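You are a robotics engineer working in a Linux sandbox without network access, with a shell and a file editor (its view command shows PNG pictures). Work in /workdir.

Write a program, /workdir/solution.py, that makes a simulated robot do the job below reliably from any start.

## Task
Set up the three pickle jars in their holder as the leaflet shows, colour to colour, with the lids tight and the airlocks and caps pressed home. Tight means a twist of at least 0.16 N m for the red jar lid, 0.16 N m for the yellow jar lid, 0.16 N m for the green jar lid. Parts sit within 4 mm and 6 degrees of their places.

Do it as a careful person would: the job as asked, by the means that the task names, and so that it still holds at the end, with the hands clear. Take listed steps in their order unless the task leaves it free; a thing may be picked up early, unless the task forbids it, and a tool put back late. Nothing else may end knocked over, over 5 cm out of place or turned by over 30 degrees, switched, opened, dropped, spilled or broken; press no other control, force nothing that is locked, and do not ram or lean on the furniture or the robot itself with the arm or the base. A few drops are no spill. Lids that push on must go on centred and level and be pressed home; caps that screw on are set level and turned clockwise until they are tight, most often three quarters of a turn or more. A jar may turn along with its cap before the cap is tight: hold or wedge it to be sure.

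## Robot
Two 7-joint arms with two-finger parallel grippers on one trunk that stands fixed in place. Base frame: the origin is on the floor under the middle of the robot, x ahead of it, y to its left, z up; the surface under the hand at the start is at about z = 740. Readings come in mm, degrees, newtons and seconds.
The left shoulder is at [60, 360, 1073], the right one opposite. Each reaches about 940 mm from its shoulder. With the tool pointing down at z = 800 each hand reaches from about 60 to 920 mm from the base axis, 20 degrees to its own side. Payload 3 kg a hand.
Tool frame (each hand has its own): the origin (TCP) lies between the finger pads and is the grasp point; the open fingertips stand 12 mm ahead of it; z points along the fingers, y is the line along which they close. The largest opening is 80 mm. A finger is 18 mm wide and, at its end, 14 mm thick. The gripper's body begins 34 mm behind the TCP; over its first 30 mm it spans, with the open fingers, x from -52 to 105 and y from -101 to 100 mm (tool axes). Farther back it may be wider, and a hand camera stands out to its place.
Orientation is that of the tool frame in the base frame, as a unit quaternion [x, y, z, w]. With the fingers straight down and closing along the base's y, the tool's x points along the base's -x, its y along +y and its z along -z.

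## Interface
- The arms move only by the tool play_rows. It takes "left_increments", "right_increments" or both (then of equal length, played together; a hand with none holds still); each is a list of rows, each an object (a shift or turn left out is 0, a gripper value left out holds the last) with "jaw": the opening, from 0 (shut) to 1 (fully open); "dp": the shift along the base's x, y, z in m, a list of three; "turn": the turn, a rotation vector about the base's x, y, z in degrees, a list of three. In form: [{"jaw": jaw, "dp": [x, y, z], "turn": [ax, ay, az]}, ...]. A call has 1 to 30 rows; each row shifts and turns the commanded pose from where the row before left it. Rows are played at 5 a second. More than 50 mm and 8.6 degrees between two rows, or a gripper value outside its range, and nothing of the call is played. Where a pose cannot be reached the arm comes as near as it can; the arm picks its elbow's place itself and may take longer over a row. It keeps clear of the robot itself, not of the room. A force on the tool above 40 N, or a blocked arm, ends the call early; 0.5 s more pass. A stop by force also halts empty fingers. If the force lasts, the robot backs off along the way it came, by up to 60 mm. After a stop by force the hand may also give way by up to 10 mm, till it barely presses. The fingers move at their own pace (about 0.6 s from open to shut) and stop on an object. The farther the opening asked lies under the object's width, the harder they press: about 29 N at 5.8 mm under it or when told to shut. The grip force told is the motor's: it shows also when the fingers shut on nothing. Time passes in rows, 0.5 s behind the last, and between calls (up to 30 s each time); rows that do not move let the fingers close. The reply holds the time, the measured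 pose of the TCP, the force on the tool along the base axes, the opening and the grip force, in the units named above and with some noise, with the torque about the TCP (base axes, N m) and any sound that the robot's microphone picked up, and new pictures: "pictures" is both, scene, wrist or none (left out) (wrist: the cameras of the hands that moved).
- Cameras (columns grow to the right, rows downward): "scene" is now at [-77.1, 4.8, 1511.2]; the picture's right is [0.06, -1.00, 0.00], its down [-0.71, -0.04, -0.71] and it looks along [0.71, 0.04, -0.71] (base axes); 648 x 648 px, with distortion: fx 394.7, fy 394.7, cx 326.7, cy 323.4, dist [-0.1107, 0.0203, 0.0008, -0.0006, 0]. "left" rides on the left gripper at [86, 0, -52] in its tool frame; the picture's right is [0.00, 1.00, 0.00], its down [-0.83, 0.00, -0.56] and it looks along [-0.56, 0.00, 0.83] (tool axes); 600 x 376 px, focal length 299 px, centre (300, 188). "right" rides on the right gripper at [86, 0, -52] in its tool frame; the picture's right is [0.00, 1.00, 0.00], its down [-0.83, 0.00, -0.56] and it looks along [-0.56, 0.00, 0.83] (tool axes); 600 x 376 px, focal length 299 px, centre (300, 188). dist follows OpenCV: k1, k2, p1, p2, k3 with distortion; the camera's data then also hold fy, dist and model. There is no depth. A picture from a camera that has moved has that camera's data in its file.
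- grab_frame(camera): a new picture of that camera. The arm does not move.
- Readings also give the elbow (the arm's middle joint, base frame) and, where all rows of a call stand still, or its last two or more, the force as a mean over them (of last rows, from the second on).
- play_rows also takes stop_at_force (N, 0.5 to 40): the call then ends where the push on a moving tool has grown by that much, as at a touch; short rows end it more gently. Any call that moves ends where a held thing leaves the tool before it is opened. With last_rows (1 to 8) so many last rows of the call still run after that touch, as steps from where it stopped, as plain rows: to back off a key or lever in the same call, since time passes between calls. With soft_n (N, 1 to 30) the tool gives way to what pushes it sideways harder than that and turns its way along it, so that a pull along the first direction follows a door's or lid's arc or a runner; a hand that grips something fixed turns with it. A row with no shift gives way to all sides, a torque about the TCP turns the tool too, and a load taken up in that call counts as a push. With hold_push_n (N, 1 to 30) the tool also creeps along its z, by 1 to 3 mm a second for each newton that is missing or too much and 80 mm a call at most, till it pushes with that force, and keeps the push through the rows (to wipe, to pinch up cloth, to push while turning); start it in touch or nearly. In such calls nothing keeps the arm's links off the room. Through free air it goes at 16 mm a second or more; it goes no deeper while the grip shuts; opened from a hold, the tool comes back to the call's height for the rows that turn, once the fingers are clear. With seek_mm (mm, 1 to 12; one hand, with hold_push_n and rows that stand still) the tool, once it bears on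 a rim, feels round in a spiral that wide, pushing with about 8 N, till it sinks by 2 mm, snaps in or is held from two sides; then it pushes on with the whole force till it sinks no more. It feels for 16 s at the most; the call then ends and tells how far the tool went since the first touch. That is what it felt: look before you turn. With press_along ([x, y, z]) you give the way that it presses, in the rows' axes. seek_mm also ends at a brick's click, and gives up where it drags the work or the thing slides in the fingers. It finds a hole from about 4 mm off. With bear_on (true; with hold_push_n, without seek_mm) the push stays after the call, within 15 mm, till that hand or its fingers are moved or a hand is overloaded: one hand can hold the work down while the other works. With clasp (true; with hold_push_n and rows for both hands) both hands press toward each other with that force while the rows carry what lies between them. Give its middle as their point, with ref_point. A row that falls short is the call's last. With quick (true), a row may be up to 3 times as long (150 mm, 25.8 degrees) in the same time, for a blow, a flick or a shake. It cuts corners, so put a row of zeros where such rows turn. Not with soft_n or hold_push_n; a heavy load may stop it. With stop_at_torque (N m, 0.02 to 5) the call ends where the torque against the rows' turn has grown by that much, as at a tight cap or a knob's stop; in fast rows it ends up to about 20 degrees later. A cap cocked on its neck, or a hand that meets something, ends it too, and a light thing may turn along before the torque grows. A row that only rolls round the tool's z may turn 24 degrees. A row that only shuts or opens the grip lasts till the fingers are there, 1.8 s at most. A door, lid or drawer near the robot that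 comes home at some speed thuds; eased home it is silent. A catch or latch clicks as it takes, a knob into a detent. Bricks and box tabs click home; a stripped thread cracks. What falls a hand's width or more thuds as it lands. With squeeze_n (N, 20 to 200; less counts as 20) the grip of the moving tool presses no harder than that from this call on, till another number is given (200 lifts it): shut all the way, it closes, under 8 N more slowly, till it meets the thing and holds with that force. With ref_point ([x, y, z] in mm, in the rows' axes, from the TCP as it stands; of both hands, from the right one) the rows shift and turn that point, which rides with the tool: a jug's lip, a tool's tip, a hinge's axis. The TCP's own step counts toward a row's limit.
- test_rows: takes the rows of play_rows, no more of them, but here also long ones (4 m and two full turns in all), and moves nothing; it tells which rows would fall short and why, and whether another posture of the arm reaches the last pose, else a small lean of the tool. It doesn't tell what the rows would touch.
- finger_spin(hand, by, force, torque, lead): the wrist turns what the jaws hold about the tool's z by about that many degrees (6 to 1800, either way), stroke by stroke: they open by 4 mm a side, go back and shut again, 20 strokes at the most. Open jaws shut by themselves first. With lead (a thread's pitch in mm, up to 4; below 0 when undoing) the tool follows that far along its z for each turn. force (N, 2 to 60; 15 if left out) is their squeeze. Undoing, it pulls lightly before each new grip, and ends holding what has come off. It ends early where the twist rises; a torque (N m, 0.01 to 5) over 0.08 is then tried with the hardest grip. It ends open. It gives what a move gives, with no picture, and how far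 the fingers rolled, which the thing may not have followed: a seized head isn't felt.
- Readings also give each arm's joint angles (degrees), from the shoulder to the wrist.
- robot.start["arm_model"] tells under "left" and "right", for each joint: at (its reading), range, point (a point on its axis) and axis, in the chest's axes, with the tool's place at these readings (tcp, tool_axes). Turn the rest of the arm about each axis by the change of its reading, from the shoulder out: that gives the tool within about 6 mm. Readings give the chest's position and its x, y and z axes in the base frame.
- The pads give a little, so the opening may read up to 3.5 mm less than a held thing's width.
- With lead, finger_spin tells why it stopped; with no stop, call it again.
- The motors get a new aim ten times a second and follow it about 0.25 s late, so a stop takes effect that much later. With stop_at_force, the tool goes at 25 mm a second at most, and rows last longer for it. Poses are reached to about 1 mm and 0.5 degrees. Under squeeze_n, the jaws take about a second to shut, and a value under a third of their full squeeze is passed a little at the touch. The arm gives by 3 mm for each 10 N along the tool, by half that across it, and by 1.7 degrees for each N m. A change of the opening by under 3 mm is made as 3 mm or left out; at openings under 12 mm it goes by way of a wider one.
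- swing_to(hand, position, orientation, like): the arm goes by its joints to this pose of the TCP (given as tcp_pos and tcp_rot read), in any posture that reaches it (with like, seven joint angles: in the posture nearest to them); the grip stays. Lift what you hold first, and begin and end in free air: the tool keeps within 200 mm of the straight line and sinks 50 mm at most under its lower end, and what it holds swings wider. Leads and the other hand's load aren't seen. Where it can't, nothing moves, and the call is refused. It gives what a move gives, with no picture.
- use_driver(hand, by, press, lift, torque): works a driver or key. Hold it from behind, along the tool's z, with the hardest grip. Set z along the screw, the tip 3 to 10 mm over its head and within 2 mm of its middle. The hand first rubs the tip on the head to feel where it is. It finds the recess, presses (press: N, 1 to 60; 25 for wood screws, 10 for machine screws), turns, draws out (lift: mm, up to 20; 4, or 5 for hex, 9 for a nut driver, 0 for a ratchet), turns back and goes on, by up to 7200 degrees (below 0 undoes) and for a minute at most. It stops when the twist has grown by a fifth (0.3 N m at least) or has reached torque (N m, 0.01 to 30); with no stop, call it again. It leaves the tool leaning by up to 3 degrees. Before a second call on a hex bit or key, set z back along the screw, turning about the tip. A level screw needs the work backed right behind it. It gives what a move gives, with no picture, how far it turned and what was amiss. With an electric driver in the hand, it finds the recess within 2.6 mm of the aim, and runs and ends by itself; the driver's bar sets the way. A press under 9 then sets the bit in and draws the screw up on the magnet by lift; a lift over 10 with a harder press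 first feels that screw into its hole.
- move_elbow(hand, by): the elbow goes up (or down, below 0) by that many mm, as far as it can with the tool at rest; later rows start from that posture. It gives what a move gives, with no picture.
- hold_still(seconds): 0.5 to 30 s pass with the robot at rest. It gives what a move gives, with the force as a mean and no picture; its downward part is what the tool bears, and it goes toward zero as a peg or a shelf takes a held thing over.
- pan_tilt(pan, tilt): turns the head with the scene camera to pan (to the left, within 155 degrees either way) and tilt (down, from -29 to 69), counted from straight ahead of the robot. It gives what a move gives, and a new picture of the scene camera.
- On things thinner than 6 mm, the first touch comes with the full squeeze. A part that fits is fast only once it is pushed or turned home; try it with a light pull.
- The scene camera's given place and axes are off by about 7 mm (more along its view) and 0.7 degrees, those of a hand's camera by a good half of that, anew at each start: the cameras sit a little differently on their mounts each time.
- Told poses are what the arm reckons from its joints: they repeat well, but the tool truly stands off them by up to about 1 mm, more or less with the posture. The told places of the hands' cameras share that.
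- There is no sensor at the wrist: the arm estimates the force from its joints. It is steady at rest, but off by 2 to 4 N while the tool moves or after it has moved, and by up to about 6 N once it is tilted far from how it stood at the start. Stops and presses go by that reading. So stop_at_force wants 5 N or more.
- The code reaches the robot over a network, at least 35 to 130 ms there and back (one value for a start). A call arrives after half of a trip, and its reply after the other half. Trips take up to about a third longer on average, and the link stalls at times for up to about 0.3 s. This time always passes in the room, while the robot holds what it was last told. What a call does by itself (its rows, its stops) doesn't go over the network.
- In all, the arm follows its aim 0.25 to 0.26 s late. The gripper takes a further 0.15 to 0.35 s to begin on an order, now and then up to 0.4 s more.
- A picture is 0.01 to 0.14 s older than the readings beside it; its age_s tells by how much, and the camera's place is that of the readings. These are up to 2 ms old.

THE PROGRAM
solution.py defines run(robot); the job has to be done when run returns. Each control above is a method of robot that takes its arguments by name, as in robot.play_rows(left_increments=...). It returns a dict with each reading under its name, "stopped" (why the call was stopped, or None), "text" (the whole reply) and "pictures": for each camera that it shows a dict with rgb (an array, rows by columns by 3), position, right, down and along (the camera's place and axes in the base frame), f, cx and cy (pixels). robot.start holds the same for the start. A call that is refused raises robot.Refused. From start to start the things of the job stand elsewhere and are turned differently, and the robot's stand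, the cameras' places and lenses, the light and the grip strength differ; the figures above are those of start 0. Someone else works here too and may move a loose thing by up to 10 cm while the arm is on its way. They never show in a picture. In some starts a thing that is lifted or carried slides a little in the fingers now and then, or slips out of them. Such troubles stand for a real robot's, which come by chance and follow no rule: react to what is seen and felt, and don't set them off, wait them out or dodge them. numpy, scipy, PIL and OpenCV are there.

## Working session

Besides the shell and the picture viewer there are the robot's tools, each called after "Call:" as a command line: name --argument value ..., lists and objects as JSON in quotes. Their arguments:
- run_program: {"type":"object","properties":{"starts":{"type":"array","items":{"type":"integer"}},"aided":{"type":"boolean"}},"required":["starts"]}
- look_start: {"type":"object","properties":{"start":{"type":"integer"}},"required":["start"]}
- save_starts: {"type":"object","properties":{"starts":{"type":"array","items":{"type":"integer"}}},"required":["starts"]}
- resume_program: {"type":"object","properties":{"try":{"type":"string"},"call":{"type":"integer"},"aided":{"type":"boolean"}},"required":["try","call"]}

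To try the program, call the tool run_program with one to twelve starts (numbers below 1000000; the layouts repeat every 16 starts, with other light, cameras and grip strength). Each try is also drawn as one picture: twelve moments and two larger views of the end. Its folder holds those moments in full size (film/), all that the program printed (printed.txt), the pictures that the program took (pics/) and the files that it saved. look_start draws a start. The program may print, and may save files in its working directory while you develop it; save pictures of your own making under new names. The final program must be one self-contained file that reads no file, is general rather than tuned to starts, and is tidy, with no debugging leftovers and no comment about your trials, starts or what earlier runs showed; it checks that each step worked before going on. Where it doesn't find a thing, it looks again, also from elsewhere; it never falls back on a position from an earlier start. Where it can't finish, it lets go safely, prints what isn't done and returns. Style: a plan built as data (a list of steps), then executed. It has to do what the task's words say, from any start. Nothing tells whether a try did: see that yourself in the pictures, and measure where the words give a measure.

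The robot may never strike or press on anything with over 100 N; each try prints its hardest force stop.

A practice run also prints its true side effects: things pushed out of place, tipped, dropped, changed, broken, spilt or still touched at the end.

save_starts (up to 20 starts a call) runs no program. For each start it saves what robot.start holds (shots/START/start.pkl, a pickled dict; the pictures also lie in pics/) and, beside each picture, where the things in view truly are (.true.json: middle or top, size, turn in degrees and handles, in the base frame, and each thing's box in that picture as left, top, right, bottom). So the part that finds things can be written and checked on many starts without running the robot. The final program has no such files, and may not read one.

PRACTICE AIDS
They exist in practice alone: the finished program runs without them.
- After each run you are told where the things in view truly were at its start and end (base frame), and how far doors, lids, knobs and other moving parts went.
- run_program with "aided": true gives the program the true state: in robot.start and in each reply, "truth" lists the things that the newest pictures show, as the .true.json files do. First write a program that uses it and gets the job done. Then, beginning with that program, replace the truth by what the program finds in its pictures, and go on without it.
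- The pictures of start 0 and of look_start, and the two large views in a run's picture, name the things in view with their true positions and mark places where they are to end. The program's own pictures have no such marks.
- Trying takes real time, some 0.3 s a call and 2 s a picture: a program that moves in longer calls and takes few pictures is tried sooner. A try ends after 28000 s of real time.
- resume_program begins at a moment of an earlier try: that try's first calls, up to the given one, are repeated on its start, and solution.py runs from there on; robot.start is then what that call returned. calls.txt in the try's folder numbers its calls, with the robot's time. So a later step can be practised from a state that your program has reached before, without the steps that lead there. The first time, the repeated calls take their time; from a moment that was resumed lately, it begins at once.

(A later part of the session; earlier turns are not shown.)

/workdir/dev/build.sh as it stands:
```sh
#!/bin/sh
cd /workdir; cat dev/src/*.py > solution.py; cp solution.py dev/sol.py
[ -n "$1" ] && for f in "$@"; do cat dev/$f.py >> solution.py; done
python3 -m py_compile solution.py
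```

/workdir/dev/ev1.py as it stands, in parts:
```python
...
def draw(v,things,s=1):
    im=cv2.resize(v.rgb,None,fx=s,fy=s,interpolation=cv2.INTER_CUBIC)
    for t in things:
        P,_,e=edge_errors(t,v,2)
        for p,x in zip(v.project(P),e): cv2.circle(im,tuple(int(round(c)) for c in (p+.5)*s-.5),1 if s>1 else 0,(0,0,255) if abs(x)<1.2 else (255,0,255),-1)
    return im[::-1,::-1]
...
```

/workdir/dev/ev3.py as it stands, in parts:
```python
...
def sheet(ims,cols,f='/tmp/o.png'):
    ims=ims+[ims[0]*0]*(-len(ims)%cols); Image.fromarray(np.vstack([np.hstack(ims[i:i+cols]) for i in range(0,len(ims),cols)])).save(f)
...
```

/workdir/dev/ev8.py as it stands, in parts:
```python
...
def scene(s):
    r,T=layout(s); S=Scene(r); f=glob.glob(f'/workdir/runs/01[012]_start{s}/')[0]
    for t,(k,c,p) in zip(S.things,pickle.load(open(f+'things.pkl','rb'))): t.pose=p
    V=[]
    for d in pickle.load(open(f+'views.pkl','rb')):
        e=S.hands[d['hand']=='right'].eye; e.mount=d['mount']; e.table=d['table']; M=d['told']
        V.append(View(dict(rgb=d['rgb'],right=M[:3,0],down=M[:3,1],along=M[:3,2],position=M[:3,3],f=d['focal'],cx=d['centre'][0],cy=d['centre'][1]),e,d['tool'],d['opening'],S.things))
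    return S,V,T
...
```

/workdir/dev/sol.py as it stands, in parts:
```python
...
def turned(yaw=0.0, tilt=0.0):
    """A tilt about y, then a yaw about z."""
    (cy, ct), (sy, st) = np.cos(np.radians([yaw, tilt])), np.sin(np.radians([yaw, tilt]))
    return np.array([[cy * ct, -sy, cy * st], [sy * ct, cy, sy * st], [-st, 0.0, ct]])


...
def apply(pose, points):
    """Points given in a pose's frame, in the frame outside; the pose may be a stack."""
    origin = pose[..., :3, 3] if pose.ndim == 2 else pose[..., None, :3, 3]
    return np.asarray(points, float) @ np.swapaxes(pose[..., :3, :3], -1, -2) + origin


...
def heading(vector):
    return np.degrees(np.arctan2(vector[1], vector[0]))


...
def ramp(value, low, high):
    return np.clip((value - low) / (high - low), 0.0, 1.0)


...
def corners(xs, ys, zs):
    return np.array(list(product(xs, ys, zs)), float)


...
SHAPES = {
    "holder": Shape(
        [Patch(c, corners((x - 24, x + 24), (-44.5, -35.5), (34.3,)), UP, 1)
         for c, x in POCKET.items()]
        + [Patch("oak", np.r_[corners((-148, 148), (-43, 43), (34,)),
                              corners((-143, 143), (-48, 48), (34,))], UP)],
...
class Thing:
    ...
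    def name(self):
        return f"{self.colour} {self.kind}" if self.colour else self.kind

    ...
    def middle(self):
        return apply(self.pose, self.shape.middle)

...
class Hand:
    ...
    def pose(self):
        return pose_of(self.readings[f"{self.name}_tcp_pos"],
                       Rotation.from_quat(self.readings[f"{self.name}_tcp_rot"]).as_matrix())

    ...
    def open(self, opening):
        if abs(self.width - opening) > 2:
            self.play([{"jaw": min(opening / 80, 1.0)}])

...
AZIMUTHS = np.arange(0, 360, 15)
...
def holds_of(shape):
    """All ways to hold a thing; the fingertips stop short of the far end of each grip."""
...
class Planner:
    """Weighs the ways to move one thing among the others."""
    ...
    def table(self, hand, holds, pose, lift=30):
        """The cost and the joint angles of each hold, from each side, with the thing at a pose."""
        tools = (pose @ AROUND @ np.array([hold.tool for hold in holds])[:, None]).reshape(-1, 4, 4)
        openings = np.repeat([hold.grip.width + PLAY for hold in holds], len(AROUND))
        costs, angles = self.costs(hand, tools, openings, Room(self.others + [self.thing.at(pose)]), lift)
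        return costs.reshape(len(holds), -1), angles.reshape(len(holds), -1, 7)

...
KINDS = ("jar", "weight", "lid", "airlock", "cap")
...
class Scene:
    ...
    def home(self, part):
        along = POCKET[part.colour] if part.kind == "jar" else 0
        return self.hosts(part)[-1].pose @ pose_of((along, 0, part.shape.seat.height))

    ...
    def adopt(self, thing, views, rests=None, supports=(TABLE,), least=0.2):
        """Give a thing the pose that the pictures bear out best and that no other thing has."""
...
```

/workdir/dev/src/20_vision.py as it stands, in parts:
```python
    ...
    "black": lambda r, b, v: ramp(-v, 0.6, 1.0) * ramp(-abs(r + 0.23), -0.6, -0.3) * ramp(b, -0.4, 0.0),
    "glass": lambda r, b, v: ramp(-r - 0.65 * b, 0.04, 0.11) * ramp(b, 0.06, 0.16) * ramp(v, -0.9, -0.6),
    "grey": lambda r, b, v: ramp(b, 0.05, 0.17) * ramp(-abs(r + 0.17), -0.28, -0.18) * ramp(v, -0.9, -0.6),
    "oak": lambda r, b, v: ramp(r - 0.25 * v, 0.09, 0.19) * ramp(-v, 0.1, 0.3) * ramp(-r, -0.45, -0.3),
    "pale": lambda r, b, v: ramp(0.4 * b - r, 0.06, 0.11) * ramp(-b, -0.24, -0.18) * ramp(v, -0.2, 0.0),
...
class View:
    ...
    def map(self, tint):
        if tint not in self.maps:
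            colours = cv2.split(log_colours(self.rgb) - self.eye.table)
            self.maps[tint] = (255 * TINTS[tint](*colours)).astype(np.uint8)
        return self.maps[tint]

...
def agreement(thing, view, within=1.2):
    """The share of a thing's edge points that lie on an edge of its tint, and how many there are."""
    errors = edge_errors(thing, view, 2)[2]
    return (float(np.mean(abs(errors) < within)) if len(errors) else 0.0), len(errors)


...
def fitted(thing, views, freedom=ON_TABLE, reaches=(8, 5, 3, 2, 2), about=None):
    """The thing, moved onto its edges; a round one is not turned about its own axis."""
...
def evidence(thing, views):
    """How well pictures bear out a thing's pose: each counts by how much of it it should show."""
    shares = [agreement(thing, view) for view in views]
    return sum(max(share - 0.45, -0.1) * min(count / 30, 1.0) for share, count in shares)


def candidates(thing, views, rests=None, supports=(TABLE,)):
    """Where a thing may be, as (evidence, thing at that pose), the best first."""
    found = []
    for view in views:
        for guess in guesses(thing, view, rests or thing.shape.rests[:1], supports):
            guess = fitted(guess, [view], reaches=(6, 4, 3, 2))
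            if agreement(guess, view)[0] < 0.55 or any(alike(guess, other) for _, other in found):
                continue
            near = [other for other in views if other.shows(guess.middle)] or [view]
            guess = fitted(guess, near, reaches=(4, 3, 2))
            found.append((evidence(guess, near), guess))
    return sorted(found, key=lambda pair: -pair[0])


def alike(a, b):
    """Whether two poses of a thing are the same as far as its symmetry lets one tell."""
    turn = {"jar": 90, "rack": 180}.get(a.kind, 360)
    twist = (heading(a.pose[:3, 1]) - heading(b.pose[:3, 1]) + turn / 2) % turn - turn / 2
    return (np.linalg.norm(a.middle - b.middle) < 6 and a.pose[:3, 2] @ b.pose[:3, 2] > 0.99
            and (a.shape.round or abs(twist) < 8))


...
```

View /tmp/o.png

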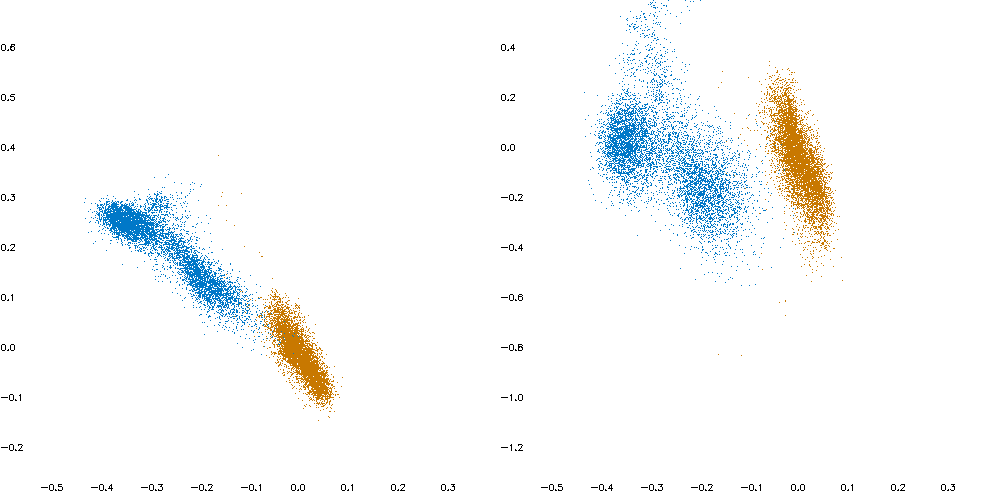

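```bash
cd /workdir; python3 - <<'E'
p='/workdir/dev/src/20_vision.py'; s=open(p).read()
a=s.index('    "glass": lambda'); b=s.index('    "oak": lambda')
s=s[:a]+'''    "glass": lambda r, b, v: (ramp(-r - 0.13 * v, 0.06, 0.16) * ramp(-r - 0.65 * b, -0.01, 0.05)
                              * ramp(b, -0.02, 0.06) * ramp(v, -0.9, -0.6)),
    "grey": lambda r, b, v: (ramp(b - 0.5 * r - 0.25 * v, 0.08, 0.24) * ramp(-abs(r + 0.17), -0.28, -0.18)
                             * ramp(v, -0.9, -0.6)),
'''+s[b:]
s=s.replace('''            if agreement(guess, view)[0] < 0.55 or any(alike(guess, other) for _, other in found):
                continue''','''            known = any(weight > 0.5 and alike(guess, other) for weight, other in found)
            if known or agreement(guess, view)[0] < 0.55:
                continue''')
s=s.replace("guess = fitted(guess, near, reaches=(4, 3, 2))","guess = fitted(guess, near, reaches=(6, 5, 4, 3, 2, 2))")
open(p,'w').write(s)
E
dev/build.sh; cat > dev/ev10.py <<'E'
from ev8 import *
import time
for s in map(int,sys.argv[1:]):
    S,V,T=scene(s); t0=time.time(); out=[]
    for t in S.parts.values():
        if t.kind in('weight','airlock'): t.pose=None
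    for t in S.parts.values():
        if t.kind in('weight','airlock'):
            C=candidates(t,V); S.adopt(t,V)
            c=[x for x in T if x.kind==t.kind and (x.colour==t.colour or t.kind=='weight')]
            D=lambda t:min(np.linalg.norm(x.middle-t.middle) for x in c)
            false=[w for w,x in C if D(x)>8]
            out.append('%s %.1f@%.1f%s'%(t.name[0]+t.kind[0],evidence(t,V),D(t),'(%.1f)'%max(false) if false else '') if t.pose is not None else 'MISS')
    print(s,*out,'%.0fs'%(time.time()-t0),flush=True)
E
(python3 dev/ev10.py 0 1 2 3 4 5 6 7 > /tmp/a.txt 2>&1 &  python3 dev/ev10.py 8 9 10 11 12 13 14 15 > /tmp/b.txt 2>&1; wait); cat /tmp/a.txt /tmp/b.txt
```

```text
0 rw 5.4@0.4(-0.3) yw 4.6@0.2(-0.3) gw 2.8@1.1(-0.3) ra 3.3@0.1 ya 1.6@1.9(-0.0) ga 3.9@1.0 10s
1 rw 6.6@0.4(-0.3) yw 3.4@0.7(-0.3) gw 2.1@0.8(-0.3) ra 2.0@1.2 ya 1.4@1.7 ga 7.9@0.4(-0.4) 11s
2 rw 6.3@0.4 yw 5.5@0.9 gw 2.0@1.0 ra 3.8@0.5 ya 2.2@0.9(-0.5) ga 6.4@0.9 11s
3 rw 6.1@0.3 yw 4.5@0.8 gw 3.9@0.8 ra 2.1@1.2 ya 5.7@0.7 ga 5.9@1.7 10s
4 rw 7.5@1.0 yw 5.9@0.5 gw 5.7@0.7 ra 4.0@1.0 ya 5.0@0.3 ga 2.7@1.1(-0.4) 12s
5 rw 6.5@0.9(-0.4) yw 4.6@1.0(-0.4) gw 3.3@1.0(-0.4) ra 6.5@1.3(-1.4) ya 2.1@0.5 ga 2.5@0.7 11s
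6 rw 7.3@1.1 yw 4.5@1.1 gw 2.9@0.9 ra 3.5@0.7 ya 2.7@1.3 ga 4.2@1.4 10s
7 rw 7.4@1.1(-0.4) yw 5.1@0.9(-0.4) gw 1.8@0.8(-0.4) ra 3.5@0.6(-0.8) ya 3.1@0.9(-0.5) ga 8.7@1.1(0.3) 13s
8 rw 6.9@0.9 yw 3.8@1.7 gw 2.0@0.8 ra 2.9@1.3 ya 4.5@1.5 ga 3.3@2.0(0.1) 12s
9 rw 3.2@1.7 yw 2.4@1.8 gw 2.6@1.4 ra 5.6@1.2 ya 2.7@1.0(-1.6) ga 4.2@1.9 10s
10 rw 5.1@0.8 yw 4.5@0.6 gw 2.6@0.7 ra 6.1@2.3 ya 5.1@0.9 ga 5.4@1.4(-0.5) 12s
11 rw 4.4@2.6(-0.4) yw 3.4@1.2(-0.4) gw 2.7@0.7(-0.4) ra 5.9@1.6 ya 6.4@1.4(-0.5) ga 1.9@3.2(-0.5) 13s
12 rw 3.1@0.8(-0.2) yw 3.5@2.5(-0.2) gw 1.4@0.3(-0.2) ra 5.3@0.6 ya 1.5@0.3 ga 6.7@0.1(0.1) 9s
13 rw 4.1@0.2 yw 4.5@1.0 gw 2.6@1.5 ra 5.1@1.1 ya 1.6@0.6 ga 5.2@1.5(0.1) 12s
14 rw 5.9@0.6(-1.4) yw 4.6@0.6(-1.4) gw 3.6@1.4(-1.4) ra 4.1@1.4 ya 3.3@0.4 ga 8.1@0.9(0.2) 12s
15 rw 7.2@0.3 yw 5.9@1.1 gw 3.5@0.8 ra 3.0@0.8(1.4) ya 6.7@0.5 ga 8.5@1.5 13s
```

```bash
cd /workdir; cat > dev/ev11.py <<'E'
from ev8 import *
def full(s):
    S,V,T=scene(s)
    for t in S.parts.values():
        if t.pose is None: S.adopt(t,V)
    return S
def best_take(S,t):
    P=Planner(S.hands,S.things,t,[]); H=holds_of(t.shape); out=[]
    for h in S.hands:
        c=P.table(h,H,t.pose)[0]+np.array([x.cost for x in H])[:,None]; k=np.unravel_index(np.argmin(c),c.shape); out.append((c.min(),h.name[0],H[k[0]].slant,AZIMUTHS[k[1]]))
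    return min(out)
if __name__=='__main__':
  for s in map(int,sys.argv[1:]):
    S=full(s); order=[S.parts[k,c] for k in KINDS for c in ('yellow','red','green')]
    now={t:best_take(S,t) for t in order}; out=[]
    for t in order:
        b=best_take(S,t)
        if max(b[0],now[t][0])>3.5: out.append('%s(%d,%d,y%d) now %.1f %s%d/%d then %.1f'%(t.name,*t.middle[:2],heading(t.pose[:3,2]),*now[t],b[0]))
        t.pose=S.home(t)
    print(s,*out,sep='\n   ',flush=True)
E
(python3 dev/ev11.py 0 1 2 3 4 5 6 7 > /tmp/a.txt 2>&1 &  python3 dev/ev11.py 8 9 10 11 12 13 14 15 > /tmp/b.txt 2>&1; wait); cat /tmp/a.txt /tmp/b.txt
```

```text
0
   yellow airlock(897,-360,y-48) now 4.2 r125/180 then 4.2
   yellow cap(804,-38,y-166) now 1.1 r-15/15 then inf
   green cap(776,37,y13) now 5.6 l25/240 then inf
1
   green airlock(786,-16,y-77) now inf l-175/0 then inf
   green cap(804,-125,y-38) now 1.0 r-5/345 then inf
2
   green airlock(810,71,y-36) now 2.4 l-105/0 then inf
3
   red weight(946,294,y12) now inf l-175/0 then inf
   green airlock(829,-133,y94) now inf l-175/0 then inf
4
   red weight(777,78,y-26) now 0.0 l0/0 then 4.0
   yellow airlock(719,-13,y54) now inf l-175/0 then inf
   red airlock(779,-7,y-126) now inf l-175/0 then inf
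   yellow cap(921,-182,y7) now inf l-175/0 then inf
5
6
7
   green airlock(753,55,y-91) now inf l-175/0 then inf
8
   green airlock(859,68,y-37) now inf l-175/0 then inf
9
   yellow jar(961,381,y28) now inf l-175/0 then inf
   red lid(874,-152,y-27) now 5.0 r-20/45 then 5.0
   red airlock(824,79,y125) now inf l-175/0 then inf
10
   yellow lid(734,60,y169) now 0.0 l0/0 then 4.1
   red airlock(732,-155,y-41) now inf l-175/0 then inf
   green airlock(503,-60,y104) now 0.0 l90/180 then inf
11
   yellow weight(944,352,y32) now 7.5 l55/210 then 3.8
   red airlock(862,-80,y72) now inf l-175/0 then inf
12
   red airlock(814,-264,y-92) now 3.7 r90/180 then 3.7
   green airlock(764,-95,y88) now inf l-175/0 then inf
   red cap(761,131,y26) now 0.0 l-5/15 then inf
13
   red airlock(778,-146,y105) now inf l-175/0 then inf
   green airlock(765,-38,y65) now inf l-175/0 then inf
14
   green airlock(799,22,y118) now 6.6 l65/180 then inf
15
   red airlock(855,140,y2) now 2.4 l115/180 then inf
   green airlock(643,14,y86) now 5.2 l90/180 then 0.0
   red cap(848,68,y-24) now 3.8 l-25/0 then inf
```

```bash
cd /workdir
cat > dev/ev12.py <<'E'
from ev8 import *
import sol
TR={0:(948,79,-1),3:(973,29,3),11:(1021,-9,3)}
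for w,tilt,h in ((200,20,282),(210,20,282),(210,20,297),(210,25,292),(210,16,276)):
    F=turned(0,tilt); SHAPES['leaflet'].patches[0].points=corners((0,),(-w,w),(0,h))@F.T; out=[]
    for s in TR:
        S,V,T=scene(s); L=fitted(S.leaflet,V,reaches=(10,8,6,4,3,2)); c=apply(L.pose,[96.5,0,0])
        a=[agreement(L,v) for v in V]
        out.append('%s yaw %.1f agree %.2f'%((c[:2]-TR[s][:2]).round(1),heading(L.pose[:3,0])-TR[s][2],sum(x*n for x,n in a)/sum(n for x,n in a)))
    print(w,tilt,h,*out,sep=' | ')
F=turned(0,20); SHAPES['leaflet'].patches[0].points=corners((0,),(-210,210),(0,282))@F.T
S,V,T=scene(0); L=fitted(S.leaflet,V,reaches=(10,8,6,4,3,2)); from ev1 import draw
vs=sorted(V,key=lambda v:-agreement(L,v)[1])[:4]
sheet([draw(v,[L]).copy() for v in vs],2)
E
python3 dev/ev12.py
```

```text
200 | 20 | 282 | [  4.2 -11.4] yaw 0.2 agree 0.49 | [2.1 8.9] yaw -0.9 agree 0.22 | [ 0.5 11.4] yaw 0.6 agree 0.54
210 | 20 | 282 | [ 4.5 -1.7] yaw -0.1 agree 0.55 | [2.4 0. ] yaw -0.8 agree 0.23 | [1.2 1.4] yaw 0.7 agree 0.57
210 | 20 | 297 | [ 4.5 -1.7] yaw -0.1 agree 0.55 | [3.7 1. ] yaw -0.4 agree 0.26 | [1.2 1.3] yaw 0.7 agree 0.56
210 | 25 | 292 | [ 3.9 -1.7] yaw -0.1 agree 0.61 | [1.6 0.3] yaw -0.5 agree 0.42 | [0.6 2.1] yaw 0.8 agree 0.67
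210 | 16 | 276 | [ 4.5 -1.6] yaw -0.0 agree 0.52 | [ 2.8 -0.1] yaw -0.7 agree 0.23 | [1.7 1.2] yaw 0.2 agree 0.48
```

View /tmp/o.png

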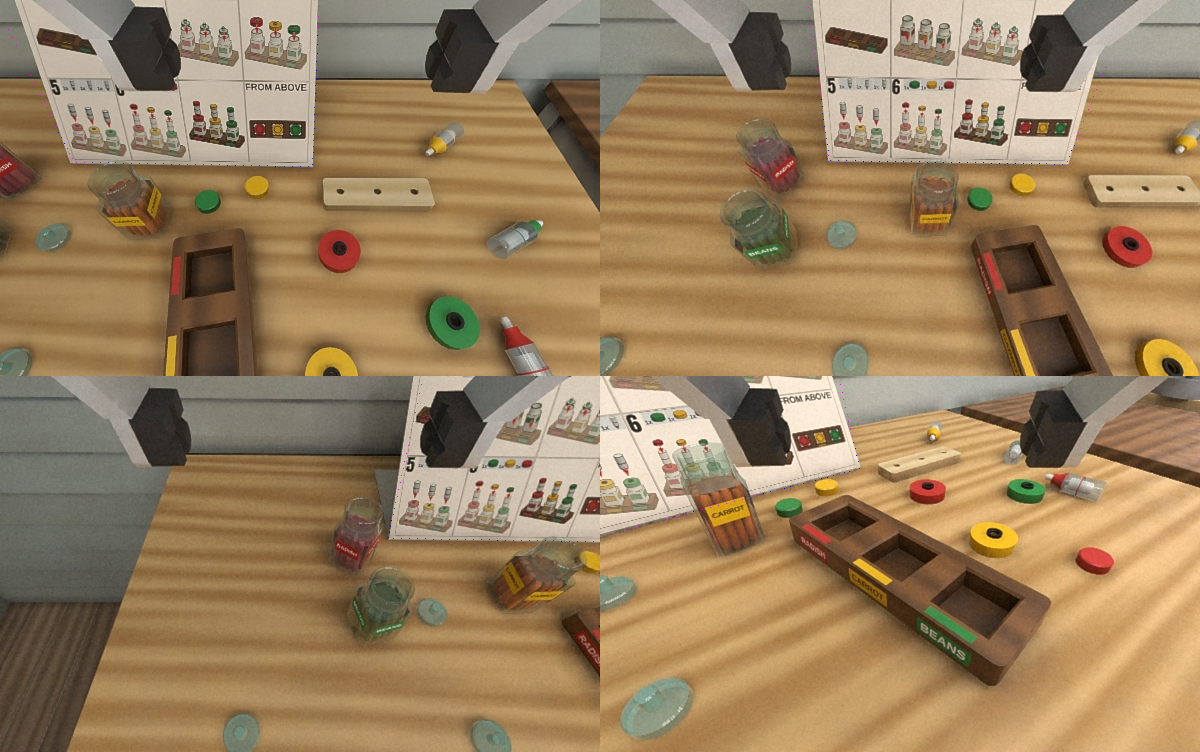

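```bash
cd /workdir && ls -la . dev dev/src && wc -l dev/src/*.py && cat dev/build.sh
```

```text
.:
total 100
drwxr-xr-x  8 agent agent  4096 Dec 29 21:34 .
drwxr-xr-x 22 root  root   4096 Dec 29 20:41 ..
drwxr-xr-x  2 agent agent  4096 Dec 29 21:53 __pycache__
drwxr-xr-x  3 agent agent  4096 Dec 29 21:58 dev
-rw-r--r--  1 agent agent   587 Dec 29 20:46 lay.py
drwxr-xr-x  2 agent agent  4096 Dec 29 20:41 pics
drwxr-xr-x 30 agent agent  4096 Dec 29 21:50 runs
drwxr-xr-x 26 agent agent  4096 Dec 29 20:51 shots
-rw-r--r--  1 agent agent 55355 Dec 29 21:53 solution.py
drwxr-xr-x  3 agent agent  4096 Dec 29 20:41 start0

dev:
total 176
drwxr-xr-x 3 agent agent  4096 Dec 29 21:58 .
drwxr-xr-x 8 agent agent  4096 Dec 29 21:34 ..
-rw-r--r-- 1 agent agent  1493 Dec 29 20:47 base.py
-rwxr-xr-x 1 agent agent   183 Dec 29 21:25 build.sh
-rw-r--r-- 1 agent agent  1732 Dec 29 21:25 ev1.py
-rw-r--r-- 1 agent agent   724 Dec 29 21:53 ev10.py
-rw-r--r-- 1 agent agent   891 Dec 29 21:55 ev11.py
-rw-r--r-- 1 agent agent   854 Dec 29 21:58 ev12.py
-rw-r--r-- 1 agent agent  1157 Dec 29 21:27 ev2.py
-rw-r--r-- 1 agent agent  2011 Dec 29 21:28 ev3.py
-rw-r--r-- 1 agent agent  1276 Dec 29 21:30 ev4.py
-rw-r--r-- 1 agent agent  1824 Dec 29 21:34 ev5.py
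-rw-r--r-- 1 agent agent   828 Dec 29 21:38 ev6.py
-rw-r--r-- 1 agent agent  1613 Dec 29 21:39 ev7.py
-rw-r--r-- 1 agent agent  1768 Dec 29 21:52 ev8.py
-rw-r--r-- 1 agent agent  1436 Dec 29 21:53 ev9.py
-rw-r--r-- 1 agent agent   893 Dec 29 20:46 ex1.py
-rw-r--r-- 1 agent agent  1920 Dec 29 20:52 ex2.py
-rw-r--r-- 1 agent agent  2936 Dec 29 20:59 ex3.py
-rw-r--r-- 1 agent agent  2682 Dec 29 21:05 ex4.py
-rw-r--r-- 1 agent agent  3250 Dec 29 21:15 ex5.py
-rw-r--r-- 1 agent agent  2538 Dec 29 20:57 geo.py
-rw-r--r-- 1 agent agent   578 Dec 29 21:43 h_survey.py
-rw-r--r-- 1 agent agent   610 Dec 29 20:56 kin.py
-rw-r--r-- 1 agent agent  2304 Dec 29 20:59 kin1.py
-rw-r--r-- 1 agent agent   494 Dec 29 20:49 mont.py
-rw-r--r-- 1 agent agent   957 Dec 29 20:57 rectify.py
-rw-r--r-- 1 agent agent 55355 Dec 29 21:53 sol.py
drwxr-xr-x 2 agent agent  4096 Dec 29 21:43 src
-rw-r--r-- 1 agent agent  1565 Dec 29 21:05 st.py
-rw-r--r-- 1 agent agent  2784 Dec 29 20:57 vis0.py

dev/src:
total 72
drwxr-xr-x 2 agent agent  4096 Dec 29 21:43 .
drwxr-xr-x 3 agent agent  4096 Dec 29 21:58 ..
-rw-r--r-- 1 agent agent  9716 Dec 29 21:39 10_geometry.py
-rw-r--r-- 1 agent agent 18457 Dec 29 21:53 20_vision.py
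-rw-r--r-- 1 agent agent  7258 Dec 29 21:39 30_reach.py
-rw-r--r-- 1 agent agent  7257 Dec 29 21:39 40_hand.py
-rw-r--r-- 1 agent agent  7755 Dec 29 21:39 50_planner.py
-rw-r--r-- 1 agent agent  4912 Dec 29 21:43 60_scene.py
  277 dev/src/10_geometry.py
  365 dev/src/20_vision.py
  137 dev/src/30_reach.py
  168 dev/src/40_hand.py
  156 dev/src/50_planner.py
  108 dev/src/60_scene.py
 1211 total
#!/bin/sh
cd /workdir; cat dev/src/*.py > solution.py; cp solution.py dev/sol.py
[ -n "$1" ] && for f in "$@"; do cat dev/$f.py >> solution.py; done
python3 -m py_compile solution.py
```

```bash
cd /workdir && cat dev/src/00*.py 2>/dev/null; cat dev/src/10_geometry.py
```

```text
"""Set up three pickle jars in their holder: jars, weights, lids, airlocks, caps.

Everything is found with the two hand cameras, by fitting the outlines of coloured models to
the pictures. Lengths are in mm, angles in degrees, poses are 4 x 4 matrices in the base frame.
"""
from dataclasses import dataclass, replace
from itertools import compress, product

import cv2
import numpy as np
from scipy.spatial.transform import Rotation

TABLE = 740.0
HANDS = ("left", "right")
COLOURS = ("red", "yellow", "green")
UP = np.array([0.0, 0.0, 1.0])
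WORK_AREA = ((250.0, 1080.0), (-640.0, 700.0))


# ---------------------------------------------------------------- poses

def spin(axis, degrees):
    """The rotation matrix for a turn about an axis."""
    axis = np.asarray(axis, float)
    return Rotation.from_rotvec(axis / np.linalg.norm(axis) * degrees, degrees=True).as_matrix()


def turned(yaw=0.0, tilt=0.0):
    """A tilt about y, then a yaw about z."""
    (cy, ct), (sy, st) = np.cos(np.radians([yaw, tilt])), np.sin(np.radians([yaw, tilt]))
    return np.array([[cy * ct, -sy, cy * st], [sy * ct, cy, sy * st], [-st, 0.0, ct]])


def pointing(yaw=0.0, tilt=0.0):
    """The tool pointing down; a positive tilt swings the fingers to the camera's side."""
    return turned(yaw, tilt + 180.0)


def pose_of(position=(0.0, 0.0, 0.0), rotation=np.eye(3)):
    pose = np.eye(4)
    pose[:3, :3], pose[:3, 3] = rotation, position
    return pose


def shifted(pose, by):
    """Poses moved by vectors; either may be a stack."""
    by = np.asarray(by, float)
    change = np.zeros(by.shape[:-1] + (4, 4))
    change[..., :3, 3] = by
    return pose + change


def at_height(pose, z):
    return shifted(pose, UP * (z - pose[2, 3]))


def inverse(pose):
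    return pose_of(-pose[:3, 3] @ pose[:3, :3], pose[:3, :3].T)


def apply(pose, points):
    """Points given in a pose's frame, in the frame outside; the pose may be a stack."""
    origin = pose[..., :3, 3] if pose.ndim == 2 else pose[..., None, :3, 3]
    return np.asarray(points, float) @ np.swapaxes(pose[..., :3, :3], -1, -2) + origin


def rotation_vector(matrix):
    return Rotation.from_matrix(matrix).as_rotvec(degrees=True)


def apart(a, b):
    """How far two poses lie from each other: (mm, degrees)."""
    return (np.linalg.norm(a[:3, 3] - b[:3, 3]),
            np.linalg.norm(rotation_vector(a[:3, :3] @ b[:3, :3].T)))


def heading(vector):
    return np.degrees(np.arctan2(vector[1], vector[0]))


def lean(pose):
    """The angle between a thing's own axis and the vertical."""
    return np.degrees(np.arccos(np.clip(pose[2, 2], -1.0, 1.0)))


def wrapped(degrees):
    return (degrees + 180.0) % 360.0 - 180.0


def ramp(value, low, high):
    return np.clip((value - low) / (high - low), 0.0, 1.0)


# ---------------------------------------------------------------- the things

def rings(*profile, count=40):
    """Points on circles round z, given as (radius, height)."""
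    angle = np.arange(count) * 2 * np.pi / count
    return np.concatenate([np.c_[r * np.cos(angle), r * np.sin(angle), np.full(count, float(z))]
                           for r, z in profile])


def corners(xs, ys, zs):
    return np.array(list(product(xs, ys, zs)), float)


def shell(xs, ys, zs, step=10.0):
    """Points all over the faces of a box."""
    spans = [np.linspace(a, b, int(np.ceil((b - a) / step)) + 1) for a, b in (xs, ys, zs)]
    points = corners(*spans)
    return points[((points == points.min(0)) | (points == points.max(0))).any(1)]


@dataclass
class Patch:
    """A convex piece of one tint ("own": the thing's colour). Higher layers hide lower ones."""
    tint: str
    points: np.ndarray
    facing: np.ndarray = None
    layer: int = 0
    least_slant: float = 0.2


@dataclass
class Rim:
    """A circle on a round wall, with the tint above (side 1) or below it (side -1)."""
    tint: str
    radius: float
    height: float
    side: int


@dataclass
class Grip:
    """A round stretch of a thing by which it can be taken."""
    width: float
    low: float
    high: float
    cost: float = 0.0
    final: bool = True             # whether the thing can go into its seat held so


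@dataclass
class Seat:
    """How a part sits on the one before it."""
    host: str
    height: float                  # of its origin over the host's
    depth: float                   # how far it goes in
    slant: float                   # the most that the hand may lean as it puts it in


@dataclass
class Shape:
    """A kind of thing. Its origin is the middle of its foot as it stands when assembled."""
    patches: list
    solid: np.ndarray
    anchors: tuple = (0,)          # the patches whose blobs suggest where it is
    rests: tuple = (0,)            # the leans at which it can lie; the first is the usual one
    round: bool = True
    rims: tuple = ()
    grips: tuple = ()
    seat: Seat = None

    def __post_init__(self):
        self.height = self.solid[:, 2].max()
        self.middle = UP * self.height / 2
        self.radius = np.linalg.norm(self.solid - self.middle, axis=1).max()

    def resting(self, xy, rotation, support=TABLE):
        """The pose with its middle over xy and its lowest point on the support."""
        foot = (self.solid @ rotation[2]).min()
        return pose_of([*(xy - (rotation @ self.middle)[:2]), support - foot], rotation)


POCKET = {"red": -95.0, "yellow": 0.0, "green": 95.0}
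LEAFLET_FACE = turned(0, 20)

SHAPES = {
    "holder": Shape(
        [Patch(c, corners((x - 24, x + 24), (-44.5, -35.5), (34.3,)), UP, 1)
         for c, x in POCKET.items()]
        + [Patch("oak", np.r_[corners((-148, 148), (-43, 43), (34,)),
                              corners((-143, 143), (-48, 48), (34,))], UP)],
        shell((-148, 148), (-48, 48), (0, 34)), anchors=(0, 1, 2), round=False),
    "rack": Shape(
        [Patch("pale", corners((-85, 85), (-26, 26), (18,)), UP)],
        shell((-85, 85), (-26, 26), (0, 18)), round=False),
    "leaflet": Shape(
        [Patch("paper", corners((0,), (-200, 200), (0, 282)) @ LEAFLET_FACE.T, -LEAFLET_FACE[:, 0])],
        np.r_[shell((-3, -3), (-218, 218), (0, 282)) @ LEAFLET_FACE.T,
              shell((20, 190), (-218, 218), (40, 40), 20)], round=False),
    "jar": Shape(
        [Patch("own", corners((29.2,), (-20, 20), (46, 70)) @ turned(a).T, turned(a)[:, 0])
         for a in (0, 90, 180, 270)],
        np.r_[shell((-29, 29), (-29, 29), (0, 84)),
              rings((28, 91), (26, 98), (26, 108), (26, 118), count=24)],
        rests=(0, 90), round=False,
        grips=(Grip(54, 96.5, 118),), seat=Seat("holder", 9, 25, 45)),
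    "weight": Shape(
        [Patch("glass", rings((21.5, 0), (21.5, 9.8), (20.3, 11))),
         Patch("glass", rings((7, 11), (7, 26), (6, 27), count=20))],
        np.r_[rings((21.5, 0), (21.5, 11), (12, 11), count=24), rings((7, 19), (7, 27), count=12)],
        rests=(0, 90, 132, 180),
        grips=(Grip(14, 12.5, 27), Grip(43, 0, 11, final=False)), seat=Seat("jar", 84, 34, 15)),
    "lid": Shape(
        [Patch("own", rings((29.5, 0), (29.5, 14.7))),
         Patch("black", rings((10, 14.7), (10, 18.7), count=24), UP, 1, -0.02)],
        np.r_[rings((29.5, 0), (29.5, 14.7), (20, 14.7), count=32), rings((10, 18.7), count=12)],
        rests=(0, 90, 168, 180),
        grips=(Grip(59, 0, 18.7),), seat=Seat("jar", 106, 12, 35)),
    "airlock": Shape(
        [Patch("own", rings((8.8, 21), (16, 33))),
         Patch("own", rings((8.8, 10.5), (8.8, 21), count=24)),
         Patch("grey", rings((16, 33), (16, 90))),
         Patch("grey", rings((3, 0), (5, 5.5), (5, 10.5), count=16))],
        np.r_[rings((3, 0), (8.8, 10.5), (8.8, 21), count=12),
              rings(*[(16, z) for z in np.linspace(33, 90, 8)], (8, 90), count=16)],
        rests=(90, 180),
        rims=(Rim("own", 8.8, 10.5, 1), Rim("own", 16, 33, -1),
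              Rim("own", 16.2, 57.5, 1), Rim("own", 16.2, 59.5, -1)),
        grips=(Grip(32, 41, 73), Grip(32, 49, 81, 0.3), Grip(32, 57, 89, 1.0)),
        seat=Seat("lid", 8, 11, 65)),
    "cap": Shape(
        [Patch("own", rings((19, 0), (19, 11.5), (17.8, 12.7)))],
        rings((19, 0), (19, 12.7), (9, 12.7), count=24),
        rests=(0, 90, 180),
        grips=(Grip(38, 0, 12.7),), seat=Seat("airlock", 79, 11, 50)),
}


@dataclass(eq=False)
class Thing:
    kind: str
    colour: str = None
    pose: np.ndarray = None        # None while its place is not known
    placed: bool = False

    @property
    def shape(self):
        return SHAPES[self.kind]

    @property
    def name(self):
        return f"{self.colour} {self.kind}" if self.colour else self.kind

    @property
    def key(self):
        return self.kind, self.colour

    @property
    def middle(self):
        return apply(self.pose, self.shape.middle)

    @property
    def points(self):
        return apply(self.pose, self.shape.solid)

    def tint(self, part):
        return self.colour if part.tint == "own" else part.tint

    def at(self, pose):
        return Thing(self.kind, self.colour, pose)


# The hand as boxes in the tool frame: (x range, y range, z range).
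HAND_BODY = [((-23, 23), (-102, 102), (-100, -34)), ((-52, -23), (-19, 19), (-82, -45)),
             ((23, 80), (-8, 8), (-100, -66)), ((76, 97), (-15, 15), (-86, -49)),
             ((97, 113), (-15, 15), (-86, -62)), ((-47, 47), (-95, 102), (-170, -100))]
CAMERA = np.array([86.0, 0.0, -52.0])
CAMERA_ALONG = np.array([-0.56, 0.0, 0.83])


def finger_boxes(opening):
    pieces = [(9, 0, 14, (-2, 12)), (10, 0, 20, (-12, -2)), (11, 4, 27, (-36, -12))]
    return [((-x, x), sorted(side * (opening / 2 + y) for y in (near, far)), zs)
            for side in (-1, 1) for x, near, far, zs in pieces]
```

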